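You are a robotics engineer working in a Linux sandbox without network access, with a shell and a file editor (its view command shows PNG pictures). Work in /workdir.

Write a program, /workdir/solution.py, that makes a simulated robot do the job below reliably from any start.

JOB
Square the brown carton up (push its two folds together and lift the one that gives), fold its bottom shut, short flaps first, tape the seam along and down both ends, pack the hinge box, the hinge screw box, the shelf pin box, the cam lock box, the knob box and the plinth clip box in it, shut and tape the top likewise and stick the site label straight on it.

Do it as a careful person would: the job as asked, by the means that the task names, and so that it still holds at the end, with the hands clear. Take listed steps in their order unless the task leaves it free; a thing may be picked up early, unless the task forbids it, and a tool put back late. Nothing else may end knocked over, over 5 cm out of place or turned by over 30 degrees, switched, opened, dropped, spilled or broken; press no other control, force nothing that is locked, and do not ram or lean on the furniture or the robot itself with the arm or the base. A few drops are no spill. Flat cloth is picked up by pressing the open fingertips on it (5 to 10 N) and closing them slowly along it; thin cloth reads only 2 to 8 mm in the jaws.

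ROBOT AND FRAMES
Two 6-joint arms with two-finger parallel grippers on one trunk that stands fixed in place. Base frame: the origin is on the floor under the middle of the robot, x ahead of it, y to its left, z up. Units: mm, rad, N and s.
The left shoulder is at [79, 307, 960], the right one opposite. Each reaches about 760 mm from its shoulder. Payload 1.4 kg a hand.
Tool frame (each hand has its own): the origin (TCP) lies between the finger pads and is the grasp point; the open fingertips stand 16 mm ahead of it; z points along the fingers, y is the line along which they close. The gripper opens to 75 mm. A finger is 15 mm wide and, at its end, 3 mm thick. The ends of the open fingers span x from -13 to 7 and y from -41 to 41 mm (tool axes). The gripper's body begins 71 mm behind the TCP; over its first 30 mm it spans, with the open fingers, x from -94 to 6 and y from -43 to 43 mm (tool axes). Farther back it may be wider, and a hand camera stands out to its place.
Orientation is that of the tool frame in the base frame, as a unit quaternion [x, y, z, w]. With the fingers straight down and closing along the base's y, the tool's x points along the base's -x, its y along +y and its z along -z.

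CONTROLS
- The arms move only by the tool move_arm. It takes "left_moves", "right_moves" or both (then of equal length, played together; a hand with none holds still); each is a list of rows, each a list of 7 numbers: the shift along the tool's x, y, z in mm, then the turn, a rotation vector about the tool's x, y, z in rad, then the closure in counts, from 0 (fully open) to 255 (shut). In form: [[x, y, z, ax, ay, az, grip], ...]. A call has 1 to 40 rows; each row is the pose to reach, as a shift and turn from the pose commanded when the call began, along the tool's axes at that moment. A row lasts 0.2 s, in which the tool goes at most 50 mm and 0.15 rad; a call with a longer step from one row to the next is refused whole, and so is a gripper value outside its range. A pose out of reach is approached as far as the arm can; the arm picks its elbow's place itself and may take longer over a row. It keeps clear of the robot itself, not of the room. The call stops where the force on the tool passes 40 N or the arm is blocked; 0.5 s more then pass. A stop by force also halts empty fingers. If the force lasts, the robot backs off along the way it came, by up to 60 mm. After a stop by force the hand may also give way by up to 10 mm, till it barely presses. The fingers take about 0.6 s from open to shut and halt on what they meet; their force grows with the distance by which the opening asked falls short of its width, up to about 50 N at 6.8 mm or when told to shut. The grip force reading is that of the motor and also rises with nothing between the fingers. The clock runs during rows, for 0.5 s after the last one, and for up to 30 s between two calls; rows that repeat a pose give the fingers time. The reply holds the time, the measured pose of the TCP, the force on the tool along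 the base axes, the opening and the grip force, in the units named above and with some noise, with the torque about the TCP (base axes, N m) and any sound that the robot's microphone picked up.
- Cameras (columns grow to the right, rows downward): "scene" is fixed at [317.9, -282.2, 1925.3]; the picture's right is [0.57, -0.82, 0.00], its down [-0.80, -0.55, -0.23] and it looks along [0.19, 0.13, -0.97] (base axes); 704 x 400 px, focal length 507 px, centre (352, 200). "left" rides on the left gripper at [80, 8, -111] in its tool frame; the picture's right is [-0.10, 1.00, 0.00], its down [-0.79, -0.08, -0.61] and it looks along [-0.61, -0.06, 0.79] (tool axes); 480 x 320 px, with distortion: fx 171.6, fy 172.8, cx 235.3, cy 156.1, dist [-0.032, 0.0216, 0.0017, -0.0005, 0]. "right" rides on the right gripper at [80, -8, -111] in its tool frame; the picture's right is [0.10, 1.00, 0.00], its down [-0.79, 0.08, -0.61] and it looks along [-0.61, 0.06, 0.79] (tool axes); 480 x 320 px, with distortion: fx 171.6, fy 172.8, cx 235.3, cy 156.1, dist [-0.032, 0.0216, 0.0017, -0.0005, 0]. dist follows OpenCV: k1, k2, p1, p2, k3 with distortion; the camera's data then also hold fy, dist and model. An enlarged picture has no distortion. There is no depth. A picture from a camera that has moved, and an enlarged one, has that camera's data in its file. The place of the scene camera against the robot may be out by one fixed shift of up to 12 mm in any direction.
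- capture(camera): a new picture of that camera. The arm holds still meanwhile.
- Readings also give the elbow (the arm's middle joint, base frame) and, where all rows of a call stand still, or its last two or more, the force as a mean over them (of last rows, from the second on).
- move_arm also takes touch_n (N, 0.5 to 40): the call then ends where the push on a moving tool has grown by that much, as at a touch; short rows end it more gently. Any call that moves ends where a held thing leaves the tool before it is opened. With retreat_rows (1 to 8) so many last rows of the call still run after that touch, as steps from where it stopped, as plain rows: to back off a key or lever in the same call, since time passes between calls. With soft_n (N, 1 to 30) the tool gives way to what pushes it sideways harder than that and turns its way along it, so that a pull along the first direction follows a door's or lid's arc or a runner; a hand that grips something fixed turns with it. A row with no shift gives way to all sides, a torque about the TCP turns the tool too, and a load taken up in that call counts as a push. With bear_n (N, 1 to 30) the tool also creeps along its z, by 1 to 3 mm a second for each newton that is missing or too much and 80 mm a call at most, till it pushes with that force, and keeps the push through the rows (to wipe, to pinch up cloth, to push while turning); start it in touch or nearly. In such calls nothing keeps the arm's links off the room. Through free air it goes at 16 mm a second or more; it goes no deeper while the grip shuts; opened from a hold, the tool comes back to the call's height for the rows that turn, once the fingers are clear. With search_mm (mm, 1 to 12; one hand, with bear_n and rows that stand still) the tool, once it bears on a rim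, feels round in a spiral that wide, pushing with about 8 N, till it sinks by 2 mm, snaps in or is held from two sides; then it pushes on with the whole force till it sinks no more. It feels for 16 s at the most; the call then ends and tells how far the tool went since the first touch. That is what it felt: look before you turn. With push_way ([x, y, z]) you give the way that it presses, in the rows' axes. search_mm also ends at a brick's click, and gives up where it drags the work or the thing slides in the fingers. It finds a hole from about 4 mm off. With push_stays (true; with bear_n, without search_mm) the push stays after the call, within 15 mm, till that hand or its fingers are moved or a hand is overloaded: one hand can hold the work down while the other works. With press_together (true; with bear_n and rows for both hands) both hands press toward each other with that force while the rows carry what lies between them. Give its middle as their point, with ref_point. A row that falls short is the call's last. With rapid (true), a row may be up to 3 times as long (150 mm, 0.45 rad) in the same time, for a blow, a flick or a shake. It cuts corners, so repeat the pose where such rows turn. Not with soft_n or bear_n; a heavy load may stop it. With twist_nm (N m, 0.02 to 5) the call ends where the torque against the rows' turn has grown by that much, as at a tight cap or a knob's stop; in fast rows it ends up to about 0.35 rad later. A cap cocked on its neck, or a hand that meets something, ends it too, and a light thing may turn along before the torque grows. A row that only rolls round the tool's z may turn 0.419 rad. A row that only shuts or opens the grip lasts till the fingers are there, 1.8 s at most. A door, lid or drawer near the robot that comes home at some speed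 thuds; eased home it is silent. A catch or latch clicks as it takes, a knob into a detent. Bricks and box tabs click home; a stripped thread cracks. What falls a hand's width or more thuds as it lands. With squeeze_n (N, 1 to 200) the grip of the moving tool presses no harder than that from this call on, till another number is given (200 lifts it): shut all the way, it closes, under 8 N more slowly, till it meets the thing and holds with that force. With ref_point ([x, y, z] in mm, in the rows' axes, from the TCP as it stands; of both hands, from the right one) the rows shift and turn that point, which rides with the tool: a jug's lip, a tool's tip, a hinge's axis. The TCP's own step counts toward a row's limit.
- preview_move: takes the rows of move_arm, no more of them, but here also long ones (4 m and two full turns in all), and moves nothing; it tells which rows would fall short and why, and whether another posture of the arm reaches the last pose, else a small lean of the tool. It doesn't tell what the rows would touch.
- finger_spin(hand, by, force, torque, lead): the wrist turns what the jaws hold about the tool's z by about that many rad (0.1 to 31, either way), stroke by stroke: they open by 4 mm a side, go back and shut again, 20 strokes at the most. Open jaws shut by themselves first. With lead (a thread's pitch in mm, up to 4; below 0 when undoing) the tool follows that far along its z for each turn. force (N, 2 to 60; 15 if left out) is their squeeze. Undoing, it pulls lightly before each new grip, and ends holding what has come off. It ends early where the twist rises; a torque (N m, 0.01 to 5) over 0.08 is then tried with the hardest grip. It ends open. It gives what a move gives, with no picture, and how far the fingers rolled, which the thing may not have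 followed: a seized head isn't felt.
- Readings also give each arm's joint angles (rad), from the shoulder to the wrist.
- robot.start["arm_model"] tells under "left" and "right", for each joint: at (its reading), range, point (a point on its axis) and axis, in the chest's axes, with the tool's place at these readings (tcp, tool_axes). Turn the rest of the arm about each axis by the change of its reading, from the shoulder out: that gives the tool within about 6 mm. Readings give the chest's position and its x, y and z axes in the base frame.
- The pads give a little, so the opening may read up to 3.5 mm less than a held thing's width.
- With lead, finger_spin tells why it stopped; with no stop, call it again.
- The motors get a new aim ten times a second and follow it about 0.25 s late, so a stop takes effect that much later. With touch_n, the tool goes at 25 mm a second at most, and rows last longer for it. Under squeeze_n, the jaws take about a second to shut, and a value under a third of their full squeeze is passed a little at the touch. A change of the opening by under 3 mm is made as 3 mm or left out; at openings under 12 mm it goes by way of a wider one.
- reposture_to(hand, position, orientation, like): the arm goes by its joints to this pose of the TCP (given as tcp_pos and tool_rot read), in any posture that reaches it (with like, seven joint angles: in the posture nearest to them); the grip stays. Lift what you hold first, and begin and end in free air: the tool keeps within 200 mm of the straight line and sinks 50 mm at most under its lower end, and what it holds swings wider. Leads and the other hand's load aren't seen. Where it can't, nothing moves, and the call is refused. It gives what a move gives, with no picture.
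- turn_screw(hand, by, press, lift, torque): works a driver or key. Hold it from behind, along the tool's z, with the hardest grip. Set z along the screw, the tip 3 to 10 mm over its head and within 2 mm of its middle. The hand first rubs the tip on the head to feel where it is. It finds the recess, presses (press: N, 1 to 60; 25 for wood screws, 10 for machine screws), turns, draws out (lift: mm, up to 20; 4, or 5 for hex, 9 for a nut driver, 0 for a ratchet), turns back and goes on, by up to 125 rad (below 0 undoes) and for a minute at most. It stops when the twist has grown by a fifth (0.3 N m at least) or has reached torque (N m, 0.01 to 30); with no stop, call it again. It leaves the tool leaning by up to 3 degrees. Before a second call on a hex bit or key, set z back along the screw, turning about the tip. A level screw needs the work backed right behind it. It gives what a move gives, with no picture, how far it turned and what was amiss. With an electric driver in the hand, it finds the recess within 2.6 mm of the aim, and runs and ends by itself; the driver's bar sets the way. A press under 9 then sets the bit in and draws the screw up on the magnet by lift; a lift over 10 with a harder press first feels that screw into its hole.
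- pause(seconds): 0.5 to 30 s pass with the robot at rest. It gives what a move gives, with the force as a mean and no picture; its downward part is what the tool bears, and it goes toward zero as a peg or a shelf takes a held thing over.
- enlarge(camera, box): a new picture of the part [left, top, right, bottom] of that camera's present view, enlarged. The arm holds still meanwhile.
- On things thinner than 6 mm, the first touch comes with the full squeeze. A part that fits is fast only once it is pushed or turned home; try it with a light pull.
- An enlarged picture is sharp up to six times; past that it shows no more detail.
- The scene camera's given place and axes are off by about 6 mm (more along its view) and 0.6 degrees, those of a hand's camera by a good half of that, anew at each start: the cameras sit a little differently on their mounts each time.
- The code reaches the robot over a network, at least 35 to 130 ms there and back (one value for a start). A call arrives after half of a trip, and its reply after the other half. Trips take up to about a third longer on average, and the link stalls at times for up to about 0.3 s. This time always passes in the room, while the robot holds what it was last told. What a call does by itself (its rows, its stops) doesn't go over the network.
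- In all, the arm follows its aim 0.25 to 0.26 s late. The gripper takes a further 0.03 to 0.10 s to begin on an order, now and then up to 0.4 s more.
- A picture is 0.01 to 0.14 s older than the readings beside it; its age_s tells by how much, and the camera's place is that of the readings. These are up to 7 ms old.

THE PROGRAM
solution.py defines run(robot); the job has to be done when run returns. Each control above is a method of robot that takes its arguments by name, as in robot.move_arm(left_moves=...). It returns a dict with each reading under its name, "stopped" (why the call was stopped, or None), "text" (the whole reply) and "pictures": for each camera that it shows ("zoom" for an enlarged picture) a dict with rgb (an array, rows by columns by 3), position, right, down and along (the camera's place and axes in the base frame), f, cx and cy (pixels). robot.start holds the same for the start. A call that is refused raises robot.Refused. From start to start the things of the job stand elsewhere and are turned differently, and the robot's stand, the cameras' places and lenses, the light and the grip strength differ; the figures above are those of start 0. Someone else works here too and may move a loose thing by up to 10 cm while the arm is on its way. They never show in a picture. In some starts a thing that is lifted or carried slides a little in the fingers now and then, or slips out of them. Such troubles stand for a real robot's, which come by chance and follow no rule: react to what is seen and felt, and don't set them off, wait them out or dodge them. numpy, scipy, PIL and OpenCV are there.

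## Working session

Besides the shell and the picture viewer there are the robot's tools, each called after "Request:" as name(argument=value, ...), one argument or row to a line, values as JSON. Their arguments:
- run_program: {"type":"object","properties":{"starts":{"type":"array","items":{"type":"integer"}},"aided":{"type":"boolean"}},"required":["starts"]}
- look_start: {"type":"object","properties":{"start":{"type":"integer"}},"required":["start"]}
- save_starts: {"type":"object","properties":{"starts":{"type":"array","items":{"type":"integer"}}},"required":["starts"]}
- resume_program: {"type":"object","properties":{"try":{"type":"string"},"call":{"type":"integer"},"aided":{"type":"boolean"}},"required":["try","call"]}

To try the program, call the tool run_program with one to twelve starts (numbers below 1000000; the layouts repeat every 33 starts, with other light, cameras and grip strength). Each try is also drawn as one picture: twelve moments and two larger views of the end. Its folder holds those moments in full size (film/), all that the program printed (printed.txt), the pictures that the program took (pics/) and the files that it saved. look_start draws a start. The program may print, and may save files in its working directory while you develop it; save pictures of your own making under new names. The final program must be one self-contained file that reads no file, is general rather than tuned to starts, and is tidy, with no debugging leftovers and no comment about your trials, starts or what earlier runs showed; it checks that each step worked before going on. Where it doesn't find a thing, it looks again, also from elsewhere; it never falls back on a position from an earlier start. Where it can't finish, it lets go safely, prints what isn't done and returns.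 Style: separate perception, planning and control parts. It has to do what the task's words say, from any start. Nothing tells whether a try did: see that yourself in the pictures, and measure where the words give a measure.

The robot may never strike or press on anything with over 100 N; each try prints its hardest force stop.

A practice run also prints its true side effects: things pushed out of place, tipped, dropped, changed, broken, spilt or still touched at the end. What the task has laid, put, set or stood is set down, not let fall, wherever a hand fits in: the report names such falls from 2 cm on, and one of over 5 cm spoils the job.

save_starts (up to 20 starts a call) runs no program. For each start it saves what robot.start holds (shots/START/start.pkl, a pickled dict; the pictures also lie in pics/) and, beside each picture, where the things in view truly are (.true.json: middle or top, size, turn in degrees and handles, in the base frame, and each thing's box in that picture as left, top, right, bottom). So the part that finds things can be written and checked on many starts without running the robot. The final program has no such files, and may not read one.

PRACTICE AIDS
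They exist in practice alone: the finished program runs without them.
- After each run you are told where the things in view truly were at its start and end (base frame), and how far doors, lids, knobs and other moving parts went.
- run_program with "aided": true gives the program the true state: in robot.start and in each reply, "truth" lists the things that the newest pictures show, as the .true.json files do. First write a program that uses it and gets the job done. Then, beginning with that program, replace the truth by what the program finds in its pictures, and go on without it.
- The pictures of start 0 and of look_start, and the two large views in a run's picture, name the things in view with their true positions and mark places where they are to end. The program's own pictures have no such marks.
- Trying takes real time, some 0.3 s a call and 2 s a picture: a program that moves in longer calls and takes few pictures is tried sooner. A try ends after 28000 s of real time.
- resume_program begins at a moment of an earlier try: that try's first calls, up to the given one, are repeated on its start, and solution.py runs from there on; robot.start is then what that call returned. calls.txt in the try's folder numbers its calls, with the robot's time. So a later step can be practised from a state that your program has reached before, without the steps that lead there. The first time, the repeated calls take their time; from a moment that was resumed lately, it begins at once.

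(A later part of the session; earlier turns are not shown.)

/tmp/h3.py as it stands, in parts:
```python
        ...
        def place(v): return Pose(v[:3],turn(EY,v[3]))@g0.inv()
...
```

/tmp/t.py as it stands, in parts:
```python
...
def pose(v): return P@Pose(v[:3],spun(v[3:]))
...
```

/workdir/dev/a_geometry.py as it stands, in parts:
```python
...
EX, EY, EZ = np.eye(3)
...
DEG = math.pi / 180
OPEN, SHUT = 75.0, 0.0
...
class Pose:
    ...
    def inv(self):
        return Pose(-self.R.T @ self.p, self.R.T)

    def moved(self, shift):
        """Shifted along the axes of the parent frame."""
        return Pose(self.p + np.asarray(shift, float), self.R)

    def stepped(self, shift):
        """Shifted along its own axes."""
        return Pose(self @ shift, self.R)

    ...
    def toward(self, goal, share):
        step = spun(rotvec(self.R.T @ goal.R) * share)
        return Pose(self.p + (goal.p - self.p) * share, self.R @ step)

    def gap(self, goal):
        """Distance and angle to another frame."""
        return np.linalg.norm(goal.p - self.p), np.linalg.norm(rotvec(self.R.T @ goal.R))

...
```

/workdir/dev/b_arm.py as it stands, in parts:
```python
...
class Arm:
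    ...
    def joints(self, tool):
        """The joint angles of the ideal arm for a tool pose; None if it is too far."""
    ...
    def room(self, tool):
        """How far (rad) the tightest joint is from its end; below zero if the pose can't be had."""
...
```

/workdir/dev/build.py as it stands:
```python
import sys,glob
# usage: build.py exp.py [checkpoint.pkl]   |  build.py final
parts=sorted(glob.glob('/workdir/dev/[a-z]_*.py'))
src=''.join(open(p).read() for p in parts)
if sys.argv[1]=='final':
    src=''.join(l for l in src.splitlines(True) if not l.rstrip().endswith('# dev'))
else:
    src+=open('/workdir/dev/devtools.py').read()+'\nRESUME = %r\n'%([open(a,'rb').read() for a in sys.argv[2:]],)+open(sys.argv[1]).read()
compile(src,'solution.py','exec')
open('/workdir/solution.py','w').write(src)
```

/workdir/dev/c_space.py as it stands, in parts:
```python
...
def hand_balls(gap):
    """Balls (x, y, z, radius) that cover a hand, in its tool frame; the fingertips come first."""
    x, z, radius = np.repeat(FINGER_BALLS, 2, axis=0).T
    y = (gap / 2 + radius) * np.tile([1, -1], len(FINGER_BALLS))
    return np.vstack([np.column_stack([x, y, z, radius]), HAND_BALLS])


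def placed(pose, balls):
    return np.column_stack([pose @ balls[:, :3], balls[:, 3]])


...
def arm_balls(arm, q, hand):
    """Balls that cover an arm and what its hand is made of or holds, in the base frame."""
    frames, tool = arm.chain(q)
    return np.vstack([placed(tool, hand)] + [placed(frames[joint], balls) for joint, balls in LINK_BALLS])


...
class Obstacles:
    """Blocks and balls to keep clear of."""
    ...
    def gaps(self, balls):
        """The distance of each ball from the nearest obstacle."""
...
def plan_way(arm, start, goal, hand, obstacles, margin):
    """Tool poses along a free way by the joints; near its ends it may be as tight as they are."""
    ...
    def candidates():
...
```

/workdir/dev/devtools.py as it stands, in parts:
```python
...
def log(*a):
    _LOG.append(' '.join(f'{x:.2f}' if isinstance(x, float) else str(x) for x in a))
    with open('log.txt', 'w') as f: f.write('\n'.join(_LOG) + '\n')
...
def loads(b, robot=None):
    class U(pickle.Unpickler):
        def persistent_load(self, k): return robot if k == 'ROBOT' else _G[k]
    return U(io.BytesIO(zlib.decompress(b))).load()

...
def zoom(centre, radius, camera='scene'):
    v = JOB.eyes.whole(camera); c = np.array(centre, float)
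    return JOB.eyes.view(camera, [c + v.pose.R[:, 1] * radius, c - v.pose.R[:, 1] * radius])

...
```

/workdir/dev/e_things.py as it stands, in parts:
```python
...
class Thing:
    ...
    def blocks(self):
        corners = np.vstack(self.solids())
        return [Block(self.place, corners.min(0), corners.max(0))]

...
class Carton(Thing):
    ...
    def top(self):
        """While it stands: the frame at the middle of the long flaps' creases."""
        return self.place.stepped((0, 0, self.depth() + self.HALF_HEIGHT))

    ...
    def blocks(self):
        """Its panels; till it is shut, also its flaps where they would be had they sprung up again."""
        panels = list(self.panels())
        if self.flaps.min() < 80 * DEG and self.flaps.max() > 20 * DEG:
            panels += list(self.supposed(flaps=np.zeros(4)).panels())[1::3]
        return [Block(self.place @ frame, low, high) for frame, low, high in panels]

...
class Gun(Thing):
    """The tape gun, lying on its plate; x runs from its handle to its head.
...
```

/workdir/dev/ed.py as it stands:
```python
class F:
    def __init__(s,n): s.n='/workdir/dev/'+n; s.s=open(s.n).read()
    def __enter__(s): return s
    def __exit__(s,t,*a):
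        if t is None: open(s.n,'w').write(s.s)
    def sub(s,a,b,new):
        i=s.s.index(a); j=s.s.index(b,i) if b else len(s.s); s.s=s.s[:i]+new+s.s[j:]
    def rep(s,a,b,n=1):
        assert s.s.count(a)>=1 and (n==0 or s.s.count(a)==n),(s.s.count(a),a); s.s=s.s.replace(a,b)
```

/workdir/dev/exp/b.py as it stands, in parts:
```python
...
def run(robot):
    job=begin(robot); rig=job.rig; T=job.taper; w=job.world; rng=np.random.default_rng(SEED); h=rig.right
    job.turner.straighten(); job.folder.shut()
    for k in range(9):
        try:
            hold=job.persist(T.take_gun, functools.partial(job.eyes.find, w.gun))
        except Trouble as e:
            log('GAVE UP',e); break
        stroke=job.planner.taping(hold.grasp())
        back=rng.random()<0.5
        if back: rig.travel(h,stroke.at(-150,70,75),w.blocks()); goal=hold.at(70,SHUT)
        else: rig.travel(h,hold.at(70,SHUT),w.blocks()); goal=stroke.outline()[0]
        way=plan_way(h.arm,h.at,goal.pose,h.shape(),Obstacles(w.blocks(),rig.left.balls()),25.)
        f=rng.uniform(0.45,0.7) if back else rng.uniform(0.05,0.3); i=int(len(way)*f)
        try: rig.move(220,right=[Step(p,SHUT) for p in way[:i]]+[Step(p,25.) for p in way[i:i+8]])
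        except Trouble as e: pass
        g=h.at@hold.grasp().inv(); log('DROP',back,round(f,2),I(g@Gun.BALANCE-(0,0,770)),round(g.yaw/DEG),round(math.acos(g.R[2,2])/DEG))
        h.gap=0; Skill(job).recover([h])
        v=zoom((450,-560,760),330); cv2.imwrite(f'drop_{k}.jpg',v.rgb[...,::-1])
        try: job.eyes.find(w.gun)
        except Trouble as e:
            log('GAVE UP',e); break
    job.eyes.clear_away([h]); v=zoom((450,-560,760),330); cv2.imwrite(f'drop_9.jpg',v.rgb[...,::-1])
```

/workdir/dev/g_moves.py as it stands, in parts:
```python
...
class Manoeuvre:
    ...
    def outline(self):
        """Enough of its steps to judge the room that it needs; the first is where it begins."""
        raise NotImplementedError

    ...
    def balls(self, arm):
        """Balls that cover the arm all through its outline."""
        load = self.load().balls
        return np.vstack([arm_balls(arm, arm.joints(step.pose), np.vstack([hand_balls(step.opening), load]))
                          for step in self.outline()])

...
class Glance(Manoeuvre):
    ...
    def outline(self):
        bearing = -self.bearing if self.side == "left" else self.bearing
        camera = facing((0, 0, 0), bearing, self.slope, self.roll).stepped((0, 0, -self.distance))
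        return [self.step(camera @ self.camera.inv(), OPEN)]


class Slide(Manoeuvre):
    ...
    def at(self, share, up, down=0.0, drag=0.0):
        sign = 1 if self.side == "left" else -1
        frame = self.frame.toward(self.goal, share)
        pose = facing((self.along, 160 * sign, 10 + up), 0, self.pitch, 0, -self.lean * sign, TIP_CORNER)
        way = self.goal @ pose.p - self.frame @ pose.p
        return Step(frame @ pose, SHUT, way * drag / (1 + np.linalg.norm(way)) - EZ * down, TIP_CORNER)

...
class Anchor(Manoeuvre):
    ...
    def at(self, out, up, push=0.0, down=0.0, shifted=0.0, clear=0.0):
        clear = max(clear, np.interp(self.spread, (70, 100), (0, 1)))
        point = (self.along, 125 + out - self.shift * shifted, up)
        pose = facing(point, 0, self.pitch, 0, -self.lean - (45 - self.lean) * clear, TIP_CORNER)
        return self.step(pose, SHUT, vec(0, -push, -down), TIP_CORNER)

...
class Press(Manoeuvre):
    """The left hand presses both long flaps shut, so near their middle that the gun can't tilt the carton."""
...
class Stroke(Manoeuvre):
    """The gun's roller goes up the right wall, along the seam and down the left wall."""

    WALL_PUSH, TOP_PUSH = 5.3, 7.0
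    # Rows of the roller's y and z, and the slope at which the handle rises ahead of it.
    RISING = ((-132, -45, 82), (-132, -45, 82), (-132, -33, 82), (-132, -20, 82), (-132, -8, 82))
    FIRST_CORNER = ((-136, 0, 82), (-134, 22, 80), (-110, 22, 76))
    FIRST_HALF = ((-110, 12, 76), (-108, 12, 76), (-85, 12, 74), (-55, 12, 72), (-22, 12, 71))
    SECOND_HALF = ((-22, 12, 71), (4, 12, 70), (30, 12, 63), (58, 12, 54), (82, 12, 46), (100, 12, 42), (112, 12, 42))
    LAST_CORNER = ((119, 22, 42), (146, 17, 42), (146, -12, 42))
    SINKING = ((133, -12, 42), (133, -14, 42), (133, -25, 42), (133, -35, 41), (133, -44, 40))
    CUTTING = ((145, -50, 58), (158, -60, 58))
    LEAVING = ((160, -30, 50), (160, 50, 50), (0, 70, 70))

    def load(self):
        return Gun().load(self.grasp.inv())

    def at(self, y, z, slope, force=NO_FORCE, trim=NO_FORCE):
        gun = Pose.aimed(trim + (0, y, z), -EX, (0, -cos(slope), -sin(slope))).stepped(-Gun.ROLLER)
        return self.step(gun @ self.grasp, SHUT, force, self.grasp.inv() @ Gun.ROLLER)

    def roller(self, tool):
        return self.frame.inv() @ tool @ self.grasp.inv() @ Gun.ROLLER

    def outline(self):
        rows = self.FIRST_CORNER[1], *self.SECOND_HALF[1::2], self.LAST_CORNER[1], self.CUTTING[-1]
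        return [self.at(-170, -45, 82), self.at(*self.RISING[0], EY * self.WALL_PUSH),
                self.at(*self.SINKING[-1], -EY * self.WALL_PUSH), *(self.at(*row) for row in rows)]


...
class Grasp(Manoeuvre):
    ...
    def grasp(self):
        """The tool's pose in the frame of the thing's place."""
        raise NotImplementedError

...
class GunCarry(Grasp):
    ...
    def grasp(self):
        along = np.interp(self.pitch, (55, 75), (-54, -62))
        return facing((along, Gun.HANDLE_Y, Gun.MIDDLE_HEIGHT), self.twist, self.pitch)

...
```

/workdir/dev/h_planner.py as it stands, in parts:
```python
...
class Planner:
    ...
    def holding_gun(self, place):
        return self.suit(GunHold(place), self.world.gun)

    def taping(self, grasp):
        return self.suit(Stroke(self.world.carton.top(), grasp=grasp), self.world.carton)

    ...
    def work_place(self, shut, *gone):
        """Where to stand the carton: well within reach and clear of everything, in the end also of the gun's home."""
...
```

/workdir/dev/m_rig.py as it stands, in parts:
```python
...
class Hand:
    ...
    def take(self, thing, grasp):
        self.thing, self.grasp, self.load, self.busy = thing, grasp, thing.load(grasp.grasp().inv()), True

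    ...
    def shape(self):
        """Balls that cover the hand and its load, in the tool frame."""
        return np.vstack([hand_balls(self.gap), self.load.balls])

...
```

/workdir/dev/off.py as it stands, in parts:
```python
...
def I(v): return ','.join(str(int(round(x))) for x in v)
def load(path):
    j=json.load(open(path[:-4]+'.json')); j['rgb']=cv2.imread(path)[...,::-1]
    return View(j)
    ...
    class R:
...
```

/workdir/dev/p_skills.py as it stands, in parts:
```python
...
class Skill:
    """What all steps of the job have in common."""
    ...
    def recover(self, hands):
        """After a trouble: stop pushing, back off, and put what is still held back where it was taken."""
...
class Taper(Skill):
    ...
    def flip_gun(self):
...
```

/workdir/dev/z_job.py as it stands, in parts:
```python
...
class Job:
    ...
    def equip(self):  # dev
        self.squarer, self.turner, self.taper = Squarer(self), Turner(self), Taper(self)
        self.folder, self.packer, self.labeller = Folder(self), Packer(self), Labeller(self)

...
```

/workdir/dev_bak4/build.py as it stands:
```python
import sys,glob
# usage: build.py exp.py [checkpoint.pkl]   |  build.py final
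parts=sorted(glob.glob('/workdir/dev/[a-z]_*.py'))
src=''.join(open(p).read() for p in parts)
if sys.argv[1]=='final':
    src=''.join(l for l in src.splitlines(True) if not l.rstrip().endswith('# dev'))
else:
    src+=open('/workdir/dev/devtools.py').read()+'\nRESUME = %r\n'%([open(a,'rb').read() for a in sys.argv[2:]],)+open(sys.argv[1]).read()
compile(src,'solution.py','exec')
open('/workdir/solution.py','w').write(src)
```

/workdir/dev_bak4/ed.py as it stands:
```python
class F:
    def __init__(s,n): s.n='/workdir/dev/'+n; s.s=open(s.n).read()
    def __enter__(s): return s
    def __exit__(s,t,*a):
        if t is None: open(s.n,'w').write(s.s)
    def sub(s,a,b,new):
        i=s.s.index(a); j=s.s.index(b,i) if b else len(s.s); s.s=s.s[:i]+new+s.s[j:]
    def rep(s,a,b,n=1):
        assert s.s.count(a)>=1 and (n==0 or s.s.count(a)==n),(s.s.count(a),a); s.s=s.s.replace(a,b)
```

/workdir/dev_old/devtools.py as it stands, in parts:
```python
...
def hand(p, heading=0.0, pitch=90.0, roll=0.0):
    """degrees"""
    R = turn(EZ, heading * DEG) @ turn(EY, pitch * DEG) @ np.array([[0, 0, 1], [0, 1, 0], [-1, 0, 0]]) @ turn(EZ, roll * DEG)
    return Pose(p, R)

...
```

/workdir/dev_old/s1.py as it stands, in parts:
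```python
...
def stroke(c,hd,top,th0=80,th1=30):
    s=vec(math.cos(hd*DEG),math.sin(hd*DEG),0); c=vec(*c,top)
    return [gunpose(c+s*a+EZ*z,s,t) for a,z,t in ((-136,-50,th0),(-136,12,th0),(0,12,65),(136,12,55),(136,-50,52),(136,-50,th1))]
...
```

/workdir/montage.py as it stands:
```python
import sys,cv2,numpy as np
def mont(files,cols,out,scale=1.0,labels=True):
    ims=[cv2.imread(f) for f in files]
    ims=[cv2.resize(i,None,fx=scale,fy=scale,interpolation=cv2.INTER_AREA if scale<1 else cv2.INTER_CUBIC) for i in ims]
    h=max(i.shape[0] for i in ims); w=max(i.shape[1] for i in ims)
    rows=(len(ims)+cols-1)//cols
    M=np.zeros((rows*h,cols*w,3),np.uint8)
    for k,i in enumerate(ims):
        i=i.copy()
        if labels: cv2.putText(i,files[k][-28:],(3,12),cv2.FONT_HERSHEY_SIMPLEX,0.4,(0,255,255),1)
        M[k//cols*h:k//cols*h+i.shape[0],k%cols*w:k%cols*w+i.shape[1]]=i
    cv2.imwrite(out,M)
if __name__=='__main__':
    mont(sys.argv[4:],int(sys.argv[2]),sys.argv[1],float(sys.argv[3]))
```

View /tmp/m.png

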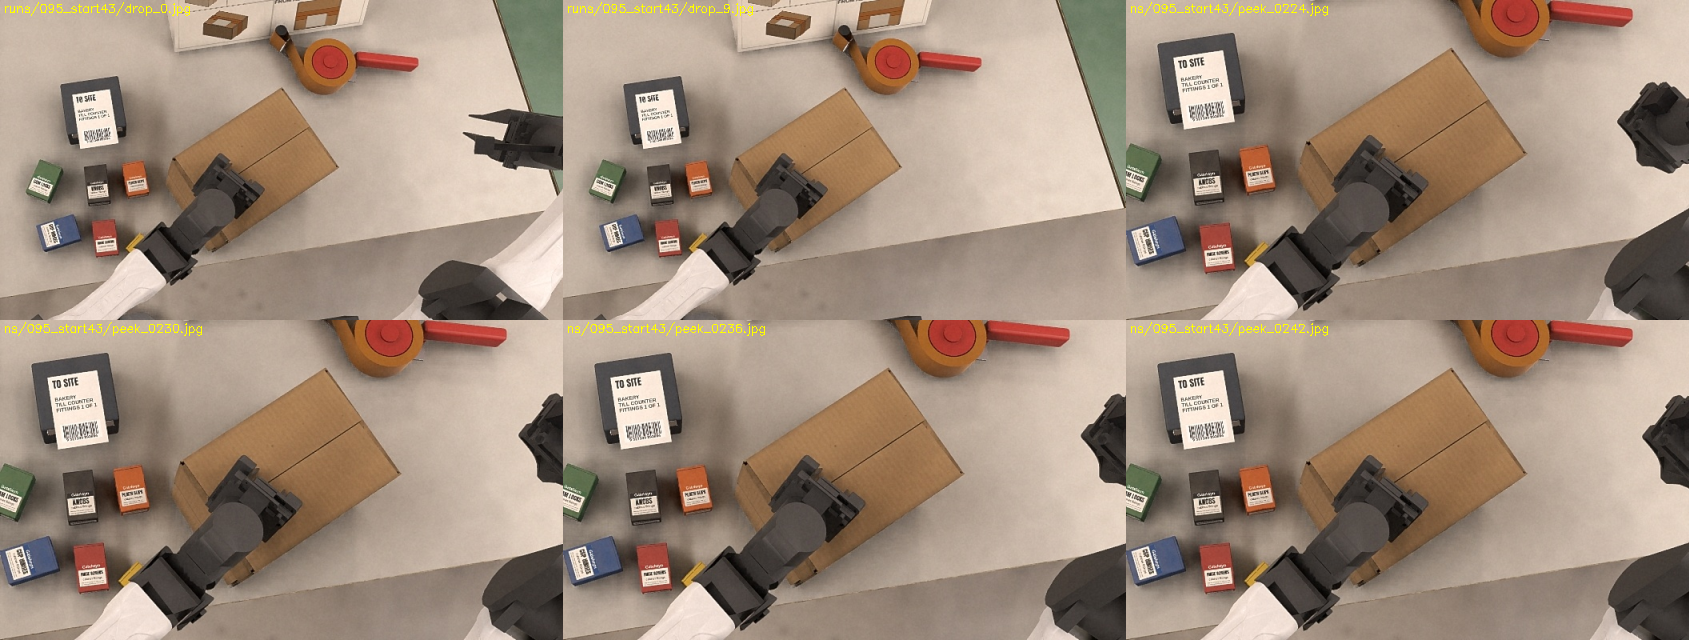

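```bash
cd /workdir/dev; export OMP_NUM_THREADS=1; sed -n '/^def plan_way/,/^def ease/p' c_space.py; cat > /tmp/t6.py <<'E'
exec(open('/workdir/dev/off.py').read())
for cp in ('08','17'):
    n,job=loads(open(f'/workdir/runs/091_start43/cp_{cp}.pkl','rb').read()); job.equip(); P=job.planner; w=job.world; g=w.gun; h=job.rig.right
    w.carton.flaps=np.full(4,math.pi/2)
    hold=P.holding_gun(g.place); stroke=P.taping(hold.grasp()); g.loose=False
    h.take(g,hold); h.gap=22
    LB=Press(w.carton.top()).balls(P.arms['left'])
    for a,b in ((hold.at(70,SHUT),stroke.outline()[0]),(stroke.at(*Stroke.LEAVING[-1]),hold.at(70,SHUT))):
        way=plan_way(h.arm,a.pose,b.pose,h.shape(),Obstacles(w.blocks(),LB),25.)
        T=sum(max(np.array(p.gap(q))/(220,.6)) for p,q in zip(way,way[1:]))
        print(cp,len(way),round(T,1),'s')
        for p in way[::max(1,len(way)//7)]+way[-1:]:
            G=p@hold.grasp().inv(); print('   ',I(G@Gun.BALANCE-(0,0,770)),'lowest',round((placed(p,h.load.balls)@(0,0,1,-1)).min()-740),'tilt',round(math.acos(G.R[2,2])/DEG),I(h.arm.joints(p)/DEG))
E
python3 /tmp/t6.py; cd ../runs; grep -l "left the tool" */log.txt | while read f; do grep -B3 "!!.*left the tool" $f | grep -B3 -E "left the tool" | grep -E "roller|Gun|Stroke|held|tape gun" | tail -1 | sed "s|^|$f |" | cut -c1-140; done
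```

```text
def plan_way(arm, start, goal, hand, obstacles, margin):
    """Tool poses along a free way by the joints; near its ends it may be as tight as they are."""
    ends = [arm.joints(start), arm.joints(goal)]
    if ends[0] is None or ends[1] is None:
        return None
    end_balls = [arm_balls(arm, q, hand) for q in ends]
    end_gaps = [obstacles.gaps(balls) for balls in end_balls]

    def steps(a, b):
        return np.linspace(a, b, 2 + int(np.abs((b - a) * vec(1, 1, 0.9, 0.6, 0.5, 0.4)).max() / 0.04))[1:]

    def free(q):
        balls = arm_balls(arm, q, hand)
        near_ends = [gaps.min() - 2 + 0.1 * np.abs(balls - near).max() for gaps, near in zip(end_gaps, end_balls)]
        return obstacles.gaps(balls).min() >= min(margin, *near_ends)

    def open_between(a, b):
        line = steps(a, b)
        return all(free(line[k]) for k in sorted(range(len(line)), key=lambda k: k % 4))

    def candidates():
        for rise in (60, 130, 220):
            for pose in (start, goal):
                yield pose.moved(EZ * rise)
                yield pose.stepped((0, 0, -0.6 * rise)).moved(EZ * 0.5 * rise)
        chance = np.random.default_rng(0)
        for _ in range(500):
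            pose = start.toward(goal, np.clip(chance.uniform(-0.3, 1.3), 0, 1))
            spread = chance.uniform(0.2, 1)
            shift = (chance.normal(0, 110, 3) + EZ * chance.uniform(0, 300)) * spread
            yield Pose(pose.p + shift, spun(chance.normal(0, 0.5 * spread, 3)) @ pose.R)

    def search():
        if open_between(*ends):
            return ends
        trees = [[[ends[0]]], [[ends[1]]]]
        for pose in candidates():
            if arm.room(pose) < 0.03 or not free(arm.joints(pose)):
                continue
            q, joined = arm.joints(pose), []
            for tree in trees:
                nearest = sorted(tree[1:], key=lambda branch: np.abs(branch[-1] - q).max())[:3]
                branch = next((b for b in tree[:1] + nearest if open_between(b[-1], q)), None)
                if branch is not None:
                    tree.append(branch + [q])
                    joined.append(branch)
            if len(joined) == 2:
                return joined[0] + [q] + joined[1][::-1]
        return None

    corners = search()
    if corners is None:
        return None
    return [arm.chain(q)[1] for a, b in zip(corners, corners[1:]) for q in steps(a, b)]


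def wanted_gaps(balls):
    return np.clip(0.6 * balls[:, 3], 6, 25)


def ease(arm, steps, obstacles, load=Load()):
08 39 6.1 s
    418,-608,84 lowest 81 tilt 0 -58,53,60,68,15,87
    418,-602,149 lowest 144 tilt 5 -58,50,51,77,17,80
    438,-558,203 lowest 183 tilt 31 -52,41,55,65,26,51
    456,-535,246 lowest 207 tilt 57 -46,31,59,54,36,23
    492,-523,303 lowest 221 tilt 78 -40,22,63,43,45,-6
    529,-505,367 lowest 250 tilt 90 -35,14,69,32,53,-29
    535,-509,321 lowest 205 tilt 90 -35,13,81,21,53,-29
    533,-507,274 lowest 157 tilt 90 -35,12,94,10,53,-29
    528,-504,246 lowest 129 tilt 90 -35,11,101,3,53,-29
08 55 6.6 s
    448,-325,375 lowest 254 tilt 90 -5,-23,106,22,21,-26
    411,-352,438 lowest 317 tilt 90 -14,-22,89,40,30,-29
    356,-361,490 lowest 369 tilt 90 -23,-21,71,58,38,-32
    350,-386,460 lowest 348 tilt 83 -30,-12,62,68,39,-19
    376,-428,386 lowest 322 tilt 67 -38,4,59,71,33,7
    401,-476,319 lowest 286 tilt 46 -45,20,56,73,27,33
    419,-539,240 lowest 224 tilt 23 -52,36,53,76,21,60
    411,-612,136 lowest 133 tilt 0 -59,52,50,79,15,86
    419,-606,71 lowest 68 tilt 0 -58,54,62,65,15,87
17 31 5.6 s
    425,-599,83 lowest 78 tilt 5 -57,52,62,63,17,81
    441,-566,124 lowest 108 tilt 25 -52,45,67,54,24,59
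    453,-544,154 lowest 124 tilt 45 -48,37,72,44,31,37
    472,-533,184 lowest 142 tilt 63 -44,29,77,34,39,15
    503,-527,227 lowest 143 tilt 79 -40,21,82,25,46,-7
    540,-510,293 lowest 176 tilt 90 -35,14,87,15,54,-29
    546,-514,239 lowest 123 tilt 90 -35,16,96,4,54,-29
    544,-512,187 lowest 71 tilt 90 -35,18,105,-8,54,-29
    540,-510,163 lowest 46 tilt 90 -35,19,110,-14,54,-29
17 54 6.5 s
    465,-327,291 lowest 170 tilt 90 -6,-22,126,2,23,-27
    480,-329,353 lowest 232 tilt 90 -6,-18,108,14,23,-27
    483,-329,411 lowest 289 tilt 90 -6,-13,91,27,23,-27
    477,-329,461 lowest 340 tilt 90 -6,-8,74,39,23,-27
    462,-327,502 lowest 381 tilt 90 -6,-3,57,52,23,-27
    483,-401,358 lowest 271 tilt 70 -20,13,58,56,21,5
    476,-472,245 lowest 211 tilt 45 -35,29,59,60,18,36
    450,-557,139 lowest 126 tilt 17 -49,45,60,64,16,68
    418,-608,71 lowest 68 tilt 0 -58,54,61,66,15,86
038_start7/log.txt    !! 65 move_arm stopped in row 9 (right hand): the held thing left the tool; the commanded pose is now the measured one
057_start18/log.txt    !! 150 stopped in row 7 (right hand): the held thing left the tool
061_start7/log.txt    !! 128 stopped in row 8 (right hand): the held thing left the tool
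069_start0/log.txt    !! 130 stopped in row 8 (right hand): the held thing left the tool
069_start1/log.txt    !! 143 stopped in row 8 (right hand): the held thing left the tool
069_start3/log.txt    !! 130 stopped in row 8 (right hand): the held thing left the tool
069_start4/log.txt    !! 486 stopped in row 9 (right hand): the held thing left the tool
069_start5/log.txt    !! 130 stopped in row 8 (right hand): the held thing left the tool
069_start6/log.txt    !! 294 stopped in row 6 (right hand): the held thing left the tool
069_start7/log.txt    !! 131 stopped in row 8 (right hand): the held thing left the tool
073_start0/log.txt    !! 145 stopped in row 9 (right hand): the held thing left the tool
073_start1/log.txt    !! 496 stopped in row 9 (right hand): the held thing left the tool
073_start2/log.txt    !! 509 stopped in row 9 (right hand): the held thing left the tool
073_start7/log.txt    !! 131 stopped in row 8 (right hand): the held thing left the tool
073_start8/log.txt    !! 131 stopped in row 8 (right hand): the held thing left the tool
079_start0/log.txt    !! 145 stopped in row 9 (right hand): the held thing left the tool
079_start10/log.txt    !! 129 stopped in row 8 (right hand): the held thing left the tool
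079_start11/log.txt    !! 494 stopped in row 9 (right hand): the held thing left the tool
079_start5/log.txt    !! 532 stopped in row 9 (right hand): the held thing left the tool
079_start6/log.txt    !! 238 stopped in row 7 (right hand): the held thing left the tool
079_start9/log.txt    !! 467 stopped in row 1 (right hand): the held thing left the tool
081_start0/log.txt    !! 203 stopped in row 10 (right hand): the held thing left the tool
081_start1/log.txt    !! 505 stopped in row 9 (right hand): the held thing left the tool
081_start10/log.txt    !! 455 stopped in row 9 (right hand): the held thing left the tool
081_start12/log.txt    !! 179 stopped in row 8 (right hand): the held thing left the tool
081_start13/log.txt    !! 316 stopped in row 6 (left hand): the held thing left the tool
081_start14/log.txt    !! 130 stopped in row 8 (right hand): the held thing left the tool
081_start6/log.txt    !! 131 stopped in row 8 (right hand): the held thing left the tool
081_start7/log.txt    !! 131 stopped in row 8 (right hand): the held thing left the tool
083_start0/log.txt    !! 206 stopped in row 5 (right hand): the held thing left the tool
084_start0/log.txt    !! 206 stopped in row 5 (right hand): the held thing left the tool
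085_start12/log.txt    !! 464 stopped in row 9 (right hand): the held thing left the tool
085_start13/log.txt    !! 331 stopped in row 5 (right hand): the held thing left the tool
085_start15/log.txt    !! 143 stopped in row 8 (right hand): the held thing left the tool
085_start16/log.txt    !! 141 stopped in row 8 (right hand): the held thing left the tool
085_start17/log.txt    !! 156 stopped in row 9 (right hand): the held thing left the tool
085_start18/log.txt    !! 354 heard: thud | stopped in row 15 (right hand): the held thing left the tool
085_start19/log.txt    !! 403 stopped in row 6 (right hand): the held thing left the tool
086_start17/log.txt    !! 481 stopped in row 9 (right hand): the held thing left the tool
086_start18/log.txt    !! 507 stopped in row 9 (right hand): the held thing left the tool
086_start33/log.txt    !! 146 stopped in row 9 (right hand): the held thing left the tool
086_start36/log.txt    !! 148 stopped in row 8 (right hand): the held thing left the tool
086_start37/log.txt    !! 459 stopped in row 9 (right hand): the held thing left the tool
086_start38/log.txt    !! 129 stopped in row 8 (right hand): the held thing left the tool
086_start41/log.txt    !! 497 stopped in row 9 (right hand): the held thing left the tool
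090_start21/log.txt    !! 496 stopped in row 9 (right hand): the held thing left the tool
090_start22/log.txt    !! 467 stopped in row 9 (right hand): the held thing left the tool
091_start34/log.txt    !! 312 stopped in row 6 (left hand): the held thing left the tool
091_start45/log.txt    !! 500 stopped in row 9 (right hand): the held thing left the tool
091_start46/log.txt    !! 143 stopped in row 8 (right hand): the held thing left the tool
```

```bash
cd /workdir/dev; export OMP_NUM_THREADS=1; cat > /tmp/t6.py <<'E'
exec(open('/workdir/dev/off.py').read())
for f in sorted(glob.glob('/workdir/runs/091_start*/cp_08.pkl'))[:5]+sorted(glob.glob('/workdir/runs/091_start*/cp_17.pkl'))[:5]:
    n,job=loads(open(f,'rb').read()); job.equip(); P=job.planner; w=job.world; g=w.gun; h=job.rig.right
    w.carton.flaps=np.full(4,math.pi/2); w.carton.place=P.work_place(w.carton.other_end_shut)
    hold=P.holding_gun(g.place); stroke=P.taping(hold.grasp()); g.loose=False
    h.take(g,hold); h.gap=22
    LB=Press(w.carton.top()).balls(P.arms['left']); O=Obstacles(w.blocks(),LB)
    def line(a,b):
        qa,qb=h.arm.joints(a.pose),h.arm.joints(b.pose)
        if qa is None or qb is None: return 'far'
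        Q=np.linspace(qa,qb,25); G=[O.gaps(arm_balls(h.arm,q,h.shape())).min() for q in Q]
        return f'{min(G):.0f}@{np.argmin(G)}({G[0]:.0f},{G[-1]:.0f};{h.arm.room(b.pose)/DEG:.0f})'
    print(f[-20:],I(g.place.p[:2]),round(g.place.yaw/DEG),*[line(hold.at(70,SHUT),stroke.at(y,-45,s)) for y,s in ((-170,82),(-200,82),(-230,82),(-200,70),(-230,65))],'|',line(stroke.at(0,70,70),stroke.at(-170,50,82)),line(stroke.at(-170,50,82),hold.at(70,SHUT)),line(stroke.at(-200,50,82),hold.at(70,SHUT)))
E
python3 /tmp/t6.py
```

```text
91_start34/cp_08.pkl 419,-582 36 -22@16(67,33;38) -16@9(67,63;35) -15@16(67,93;33) -22@11(67,63;42) -18@12(67,85;43) | 26@0(26,56;38) -14@7(56,67;26) -15@8(80,67;26)
91_start35/cp_08.pkl 480,-606 34 -16@12(67,32;38) -16@11(67,62;35) -16@12(67,92;33) -16@18(67,62;42) -15@11(67,84;43) | 26@0(26,55;38) -2@6(55,67;14) -3@7(78,67;14)
91_start40/cp_08.pkl 412,-579 35 -21@16(67,33;38) -15@19(67,63;35) -16@16(67,93;33) -22@15(67,63;42) -20@12(67,85;43) | 26@0(26,55;38) -15@7(55,67;24) -16@8(80,67;24)
91_start43/cp_08.pkl 411,-612 35 -18@14(67,33;33) -16@18(67,63;31) -16@14(67,92;29) -15@13(67,63;37) -15@16(67,85;38) | 26@0(26,56;33) -13@7(56,67;27) -14@8(80,67;27)
91_start45/cp_08.pkl 473,-598 36 -15@20(67,33;40) -15@17(67,63;38) -16@15(67,93;36) -15@18(67,63;45) -15@10(67,85;46) | 26@0(26,55;40) -7@7(55,67;15) -8@8(79,67;15)
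91_start34/cp_17.pkl 421,-580 37 -22@15(67,32;45) -16@13(67,45;42) -16@11(67,45;40) -21@12(67,45;50) -15@17(67,45;50) | 26@0(26,53;45) 0@6(53,67;26) 0@6(76,67;26)
91_start35/cp_17.pkl 482,-605 36 -22@17(67,32;41) -18@14(67,45;39) -15@14(67,45;38) -22@11(67,45;47) -17@12(67,45;48) | 26@0(26,54;41) 8@5(54,67;12) 7@5(77,67;12)
91_start40/cp_17.pkl 415,-578 36 -21@12(63,32;41) -16@19(63,45;39) -15@11(63,45;37) -21@15(63,45;46) -20@12(63,45;46) | 26@0(26,54;41) 4@5(54,63;25) 3@6(78,63;25)
91_start43/cp_17.pkl 410,-614 36 -21@16(67,32;32) -16@13(67,45;30) -16@13(67,45;28) -22@11(67,45;36) -18@12(67,45;37) | 26@0(26,54;32) 6@5(54,67;26) 5@6(78,67;26)
91_start45/cp_17.pkl 471,-595 38 -21@13(67,32;37) -16@19(67,45;35) -16@16(67,45;33) -21@13(67,45;42) -15@10(67,45;42) | 26@0(26,54;37) 10@5(54,67;14) 9@6(77,67;14)
```

```bash
cd /workdir/dev; export OMP_NUM_THREADS=1; python3 - <<'E'
s=open('/tmp/t6.py').read()
s=s[:s.index("    print(f[-20:]")]+'''
    def cart(a,b,part,up=0):
        A,B=(x.pose.stepped(part) for x in (a,b)); Ps=[A.toward(B,s).stepped(-part).moved(EZ*up*4*s*(1-s)) for s in np.linspace(0,1,25)]
        r=min(h.arm.room(p) for p in Ps)
        if r<0: return f'far{r/DEG:.0f}'
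        G=[O.gaps(arm_balls(h.arm,h.arm.joints(p),h.shape())).min() for p in Ps]
        return f'{min(G):.0f}@{np.argmin(G)};{r/DEG:.0f}'
    ro=hold.grasp().inv()@Gun.ROLLER
    print(f[-20:],*[cart(hold.at(70,SHUT),stroke.at(-170,-45,82),p,u) for p,u in ((ro,0),(ro,30),(ro/2,0),(ro*0,0))],'|',*[cart(hold.at(70,SHUT),stroke.at(-170,50,82),p) for p in (ro,ro/2,ro*0)])
'''
open('/tmp/t7.py','w').write(s)
E
python3 /tmp/t7.py
```

```text
91_start34/cp_08.pkl 33@24;26 33@24;26 6@16;26 -15@19;26 | 54@21;26 7@15;26 -16@17;26
91_start35/cp_08.pkl 32@24;14 32@24;11 20@18;14 -16@16;14 | 55@24;11 22@17;14 -16@14;14
91_start40/cp_08.pkl 33@24;24 33@24;24 5@16;24 -16@10;24 | 54@21;24 5@15;24 -16@14;24
91_start43/cp_08.pkl 33@24;27 33@24;26 10@16;27 -16@20;27 | 56@22;25 11@16;27 -16@17;27
91_start45/cp_08.pkl 33@24;15 33@24;12 17@17;15 -16@17;15 | 55@24;11 18@16;15 -16@17;15
91_start34/cp_17.pkl 32@24;26 32@24;26 4@16;26 -16@9;26 | 53@24;26 20@16;26 -1@15;26
91_start35/cp_17.pkl far-57 far-57 7@16;12 -16@11;12 | far-57 23@16;12 1@16;12
91_start40/cp_17.pkl 32@24;25 32@24;25 3@16;25 -16@10;25 | 54@24;25 20@16;25 -0@15;25
91_start43/cp_17.pkl 32@24;26 32@24;26 2@16;26 -18@14;26 | 54@24;25 20@16;26 1@16;26
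91_start45/cp_17.pkl 32@24;13 32@24;8 7@16;14 -15@10;14 | 54@24;8 22@16;14 0@15;14
```

```bash
cd /workdir/dev; export OMP_NUM_THREADS=1; python3 - <<'E'
exec(open('/workdir/dev/ed.py').read())
with F('c_space.py') as f:
    f.rep('''    def candidates():
''','''    def candidates():
        """Poses to go by: first those that turn a long load about its far end, then higher ones, then any."""
        far_end = max(hand[:, :3], key=lambda centre: math.hypot(*centre[:2]))
        if math.hypot(*far_end[:2]) > 150:
            for pivot, share in itertools.product((far_end, 0.8 * far_end), (0.5, 0.3, 0.7)):
                yield start.stepped(pivot).toward(goal.stepped(pivot), share).stepped(-pivot)
''')
with F('g_moves.py') as f:
    f.rep('LEAVING = ((160, -30, 50), (160, 50, 50), (0, 70, 70))','LEAVING = ((160, -30, 50), (160, 50, 50), (0, 60, 70), (-170, 50, 82))')
s=open('/tmp/t6.py').read()
s=s[:s.index("    print(f[-20:]")]+'''
    out=[]
    for a,b in ((hold.at(70,SHUT),stroke.outline()[0]),(stroke.at(*Stroke.LEAVING[-1]),hold.at(70,SHUT))):
        way=plan_way(h.arm,a.pose,b.pose,h.shape(),O,25.)
        T=sum(max(np.array(p.gap(q))/(220,.6)) for p,q in zip(way,way[1:]))
        out+=[round(T,1),max(round((placed(p,h.load.balls)@(0,0,1,-1)).min()-740) for p in way)]
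    print(f[-20:],*out)
print(max(math.hypot(*c[:2]) for c in hand_balls(OPEN)))
'''
open('/tmp/t7.py','w').write(s)
E
python3 /tmp/t7.py
```

```text
91_start34/cp_08.pkl 5.0 130 5.0 215
91_start35/cp_08.pkl 5.0 130 5.1 219
91_start40/cp_08.pkl 5.0 129 5.0 215
91_start43/cp_08.pkl 4.9 129 5.0 216
91_start45/cp_08.pkl 4.9 130 5.0 218
91_start34/cp_17.pkl 4.9 68 4.9 135
91_start35/cp_17.pkl 4.9 69 5.1 138
91_start40/cp_17.pkl 4.9 68 4.9 135
91_start43/cp_17.pkl 5.0 67 5.0 136
91_start45/cp_17.pkl 4.9 68 5.0 138
96.9961339435753
```

```bash
cd /workdir/dev; python3 - <<'E'
exec(open('/workdir/dev/ed.py').read())
with F('exp/b.py') as f:
    f.rep('stroke.at(-150,70,75)','stroke.at(-170,50,82)')
    f.rep('f=rng.uniform(0.45,0.7) if back else rng.uniform(0.05,0.3)','f=rng.uniform(0.15,0.8)')
    f.rep("cv2.imwrite(f'drop_{k}.jpg',v.rgb[...,::-1])","cv2.imwrite(f'peek_{rig.robot.n:04d}.jpg',v.rgb[...,::-1])")
E
python3 build.py exp/b.py ../runs/091_start43/cp_08.pkl
```

```text
(no output)
```

Request:
resume_program(
  try="091_start43",
  call=166,
  aided=true,
)

```text
start 43: the program ran to its end; ended at 406 s after 58 calls; force stops 0; side effects: site carton back bottom is still touched; site carton front bottom is still touched; picture: runs/096_start43/film.png
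truly, at the start (base frame, mm): brown carton middle [495.0, -270.0, 742.0], turned -90.0 degrees; hinge box middle [407.0, 81.0, 758.0], turned -171.0 degrees; brown carton inside top [450.0, -270.0, 828.0], turned -90.0 degrees; hinge screw box middle [382.0, -9.0, 756.0], turned -92.0 degrees; shelf pin box middle [344.0, -81.0, 754.0], turned -53.0 degrees; cam lock box middle [517.0, 96.0, 757.0], turned -120.0 degrees; knob box middle [492.0, -9.0, 759.0], turned -92.0 degrees; plinth clip box middle [492.0, -88.0, 757.0], turned -89.0 degrees; site label middle [615.0, -25.0, 815.0], turned -90.0 degrees; brown carton left bottom flap middle [405.0, -235.0, 749.0], turned to 0.0 degrees (shut 90.0, open 0.0); brown carton front bottom flap middle [401.0, -270.0, 742.0], turned to 0.0 degrees (shut 90.0, open 0.0); brown carton left wall middle [495.0, -235.0, 749.0], turned to 2.0 degrees (shut 90.0, open 0.0); brown carton back bottom flap middle [401.0, -440.0, 752.0], turned to 0.0 degrees (shut 90.0, open 0.0); brown carton back wall middle [495.0, -440.0, 752.0], turned to 178.0 degrees (shut 90.0, open 0.0); brown carton left top flap middle [585.0, -235.0, 749.0], turned to 0.0 degrees (shut 90.0, open 0.0); brown carton front top flap middle [589.0, -270.0, 742.0], turned to 0.0 degrees (shut 90.0, open 0.0)
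truly, at the end (base frame, mm): brown carton middle [377.0, -335.0, 876.0], turned -66.0 degrees; hinge box middle [407.0, 81.0, 758.0], turned -171.0 degrees; brown carton inside top [456.0, -299.0, 921.0], turned -66.0 degrees; hinge screw box middle [382.0, -9.0, 756.0], turned -92.0 degrees; shelf pin box middle [344.0, -81.0, 754.0], turned -53.0 degrees; cam lock box middle [517.0, 96.0, 757.0], turned -120.0 degrees; knob box middle [492.0, -9.0, 759.0], turned -92.0 degrees; plinth clip box middle [492.0, -88.0, 757.0], turned -89.0 degrees; site label middle [615.0, -25.0, 815.0], turned -90.0 degrees; brown carton left bottom flap middle [424.0, -231.0, 923.0], turned to 90.1 degrees (shut 90.0, open 0.0); brown carton front bottom flap middle [416.0, -317.0, 927.0], turned to 90.3 degrees (shut 90.0, open 0.0); brown carton back bottom flap middle [498.0, -287.0, 927.0], turned to 90.3 degrees (shut 90.0, open 0.0); brown carton left wall middle [407.0, -191.0, 876.0], turned to 88.0 degrees (shut 90.0, open 0.0); brown carton back wall middle [538.0, -269.0, 876.0], turned to 92.0 degrees (shut 90.0, open 0.0); brown carton right bottom flap middle [491.0, -373.0, 923.0], turned to 90.7 degrees (shut 90.0, open 0.0); brown carton left top flap middle [407.0, -191.0, 787.0], turned to 0.0 degrees (shut 90.0, open 0.0)
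truly, parts that move: brown carton left bottom flap turns from 90 (shut) to 0 (open) degrees: 0 at the start, 0 to 90.1 on the way, 90.1 at the end; brown carton front bottom flap turns from 90 (shut) to 0 (open) degrees: 0 at the start, -1.4 to 90.3 on the way, 90.3 at the end; brown carton left wall turns from 90 (shut) to 0 (open) degrees: 2 at the start, 2 to 88.2 on the way, 88 at the end; brown carton back bottom flap turns from 90 (shut) to 0 (open) degrees: 0 at the start, 0 to 90.3 on the way, 90.3 at the end; brown carton back wall turns from 90 (shut) to 0 (open) degrees: 178 at the start, 91.8 to 178 on the way, 92 at the end; brown carton left top flap turns from 90 (shut) to 0 (open) degrees: 0 at the start, 0 to 0 on the way, 0 at the end; brown carton front top flap turns from 90 (shut) to 0 (open) degrees: 0 at the start, 0 to 0 on the way, 0 at the end; brown carton right bottom flap turns from 90 (shut) to 0 (open) degrees: 90.8 at the start, 90.7 to 90.8 on the way, 90.7 at the end
```

```bash
cd /workdir; grep -vE "truth|pressed|flat|held |lifted|carton|30.0\)" runs/096_start43/log.txt | cut -c1-130 | tail -90; python3 montage.py /tmp/m.png 4 0.65 $(ls runs/096_start43/peek_*.jpg | tail -n +3) runs/096_start43/drop_*.jpg 
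```

```text
plan Clasp(78 90 -68) 1.00 NearFlap(1) 1.00
[180] clasp | l tip 391,-235,940 lag 16,-21,101 push 0,0,-9 g3.1 | r tip 482,-373,948 lag 12,2,27 push 1,1,-9 g74.8
   sprung 0.00 0.18
   press [ -1.7  52.1 -10.5]
plan GunHold(105) 1.00
[197]  saw tape gun by srl [0.42, 0.84] at 411,-612/35 moved 0,0/0.1
DROP True 0.34 511,-658,216 83 65
[210]  saw tape gun by sl [0.35, 0.27] at 555,-669/88 moved 21,10/4.2
[210]  saw tape gun by sl [0.26, 0.37] at 544,-669/96 moved 11,10/12.9
[212]  saw tape gun by sl [0.38, 0.29] at 554,-669/88 moved 20,9/4.6
[212]  saw tape gun by sl [0.37, 0.38] at 549,-691/94 moved 15,-12/11.0
[217]  saw tape gun by srl [0.31, 0.22] at 557,-670/86 moved 24,9/2.4
[217]  saw tape gun by srl [0.31, 0.3] at 549,-691/94 moved 15,-12/11.0
[221]  saw tape gun by srl [0.32, 0.21] at 561,-670/83 moved 28,9/-0.1
[221]  saw tape gun by srl [0.31, 0.31, np.float64(1.5)] at 545,-666/96 moved 11,12/12.4
GAVE UP the tape gun is not to be seen
```

View /tmp/m.png

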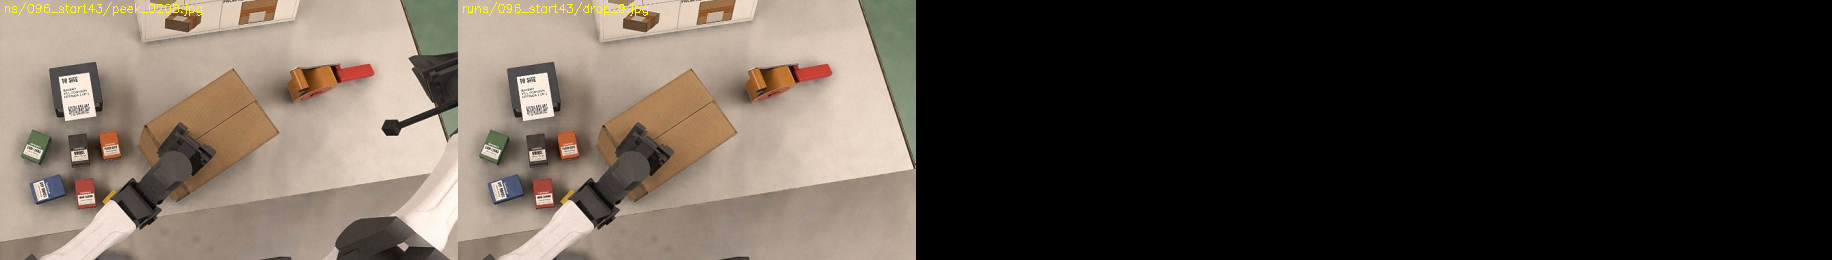

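```bash
cd /workdir/dev; export OMP_NUM_THREADS=1; python3 - <<'E'
exec(open('/workdir/dev/ed.py').read())
with F('c_space.py') as f:
    f.rep('(far_end, 0.8 * far_end)','(0.7 * far_end, far_end)')
with F('exp/b.py') as f:
    f.rep('SEED=2','SEED=5')
    f.rep('''    for k in range(9):
''','''    for k in range(2):
        try: T.flip_gun()
        except Trouble as e: log('AS MEANT',e); Skill(job).recover([h])
        v=zoom((450,-560,760),330); cv2.imwrite(f'peek_{rig.robot.n:04d}.jpg',v.rgb[...,::-1])
    for k in range(9):
''')
E
python3 /tmp/t7.py; python3 build.py exp/b.py ../runs/091_start43/cp_08.pkl
```

```text
91_start34/cp_08.pkl 5.0 130 5.0 214
91_start35/cp_08.pkl 5.0 130 5.0 215
91_start40/cp_08.pkl 5.0 129 5.0 213
91_start43/cp_08.pkl 5.0 129 5.0 213
91_start45/cp_08.pkl 4.9 130 4.9 215
91_start34/cp_17.pkl 4.9 68 4.9 134
91_start35/cp_17.pkl 4.9 69 5.0 137
91_start40/cp_17.pkl 4.9 68 4.9 134
91_start43/cp_17.pkl 5.0 67 5.0 133
91_start45/cp_17.pkl 4.9 68 5.0 135
96.9961339435753
```

Request:
resume_program(
  try="091_start43",
  call=166,
  aided=true,
)

```text
start 43: the program ran to its end; ended at 439 s after 104 calls; force stops 0; side effects: site carton back bottom is still touched; site carton front bottom is still touched; picture: runs/097_start43/film.png
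truly, at the start (base frame, mm): brown carton middle [495.0, -270.0, 742.0], turned -90.0 degrees; hinge box middle [407.0, 81.0, 758.0], turned -171.0 degrees; brown carton inside top [450.0, -270.0, 828.0], turned -90.0 degrees; hinge screw box middle [382.0, -9.0, 756.0], turned -92.0 degrees; shelf pin box middle [344.0, -81.0, 754.0], turned -53.0 degrees; cam lock box middle [517.0, 96.0, 757.0], turned -120.0 degrees; knob box middle [492.0, -9.0, 759.0], turned -92.0 degrees; plinth clip box middle [492.0, -88.0, 757.0], turned -89.0 degrees; site label middle [615.0, -25.0, 815.0], turned -90.0 degrees; brown carton left bottom flap middle [405.0, -235.0, 749.0], turned to 0.0 degrees (shut 90.0, open 0.0); brown carton front bottom flap middle [401.0, -270.0, 742.0], turned to 0.0 degrees (shut 90.0, open 0.0); brown carton left wall middle [495.0, -235.0, 749.0], turned to 2.0 degrees (shut 90.0, open 0.0); brown carton back bottom flap middle [401.0, -440.0, 752.0], turned to 0.0 degrees (shut 90.0, open 0.0); brown carton back wall middle [495.0, -440.0, 752.0], turned to 178.0 degrees (shut 90.0, open 0.0); brown carton left top flap middle [585.0, -235.0, 749.0], turned to 0.0 degrees (shut 90.0, open 0.0); brown carton front top flap middle [589.0, -270.0, 742.0], turned to 0.0 degrees (shut 90.0, open 0.0)
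truly, at the end (base frame, mm): brown carton middle [378.0, -335.0, 876.0], turned -66.0 degrees; hinge box middle [407.0, 81.0, 758.0], turned -171.0 degrees; brown carton inside top [457.0, -299.0, 921.0], turned -66.0 degrees; hinge screw box middle [382.0, -9.0, 756.0], turned -92.0 degrees; shelf pin box middle [344.0, -81.0, 754.0], turned -53.0 degrees; cam lock box middle [517.0, 96.0, 757.0], turned -120.0 degrees; knob box middle [492.0, -9.0, 759.0], turned -92.0 degrees; plinth clip box middle [492.0, -88.0, 757.0], turned -89.0 degrees; site label middle [615.0, -25.0, 815.0], turned -90.0 degrees; brown carton left bottom flap middle [425.0, -231.0, 923.0], turned to 90.1 degrees (shut 90.0, open 0.0); brown carton front bottom flap middle [418.0, -317.0, 927.0], turned to 90.3 degrees (shut 90.0, open 0.0); brown carton back bottom flap middle [500.0, -287.0, 927.0], turned to 90.3 degrees (shut 90.0, open 0.0); brown carton left wall middle [409.0, -191.0, 876.0], turned to 87.7 degrees (shut 90.0, open 0.0); brown carton back wall middle [539.0, -269.0, 876.0], turned to 92.3 degrees (shut 90.0, open 0.0); brown carton right bottom flap middle [493.0, -373.0, 923.0], turned to 90.7 degrees (shut 90.0, open 0.0); brown carton left top flap middle [409.0, -191.0, 787.0], turned to 0.0 degrees (shut 90.0, open 0.0)
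truly, parts that move: brown carton left bottom flap turns from 90 (shut) to 0 (open) degrees: 0 at the start, 0 to 90.1 on the way, 90.1 at the end; brown carton front bottom flap turns from 90 (shut) to 0 (open) degrees: 0 at the start, -1.4 to 90.3 on the way, 90.3 at the end; brown carton left wall turns from 90 (shut) to 0 (open) degrees: 2 at the start, 2 to 88.1 on the way, 87.7 at the end; brown carton back bottom flap turns from 90 (shut) to 0 (open) degrees: 0 at the start, 0 to 90.3 on the way, 90.3 at the end; brown carton back wall turns from 90 (shut) to 0 (open) degrees: 178 at the start, 91.9 to 178 on the way, 92.3 at the end; brown carton left top flap turns from 90 (shut) to 0 (open) degrees: 0 at the start, 0 to 0 on the way, 0 at the end; brown carton front top flap turns from 90 (shut) to 0 (open) degrees: 0 at the start, 0 to 0 on the way, 0 at the end; brown carton right bottom flap turns from 90 (shut) to 0 (open) degrees: 90.8 at the start, 90.7 to 90.8 on the way, 90.7 at the end
Trying again, since the tape gun is not to be seen.
```

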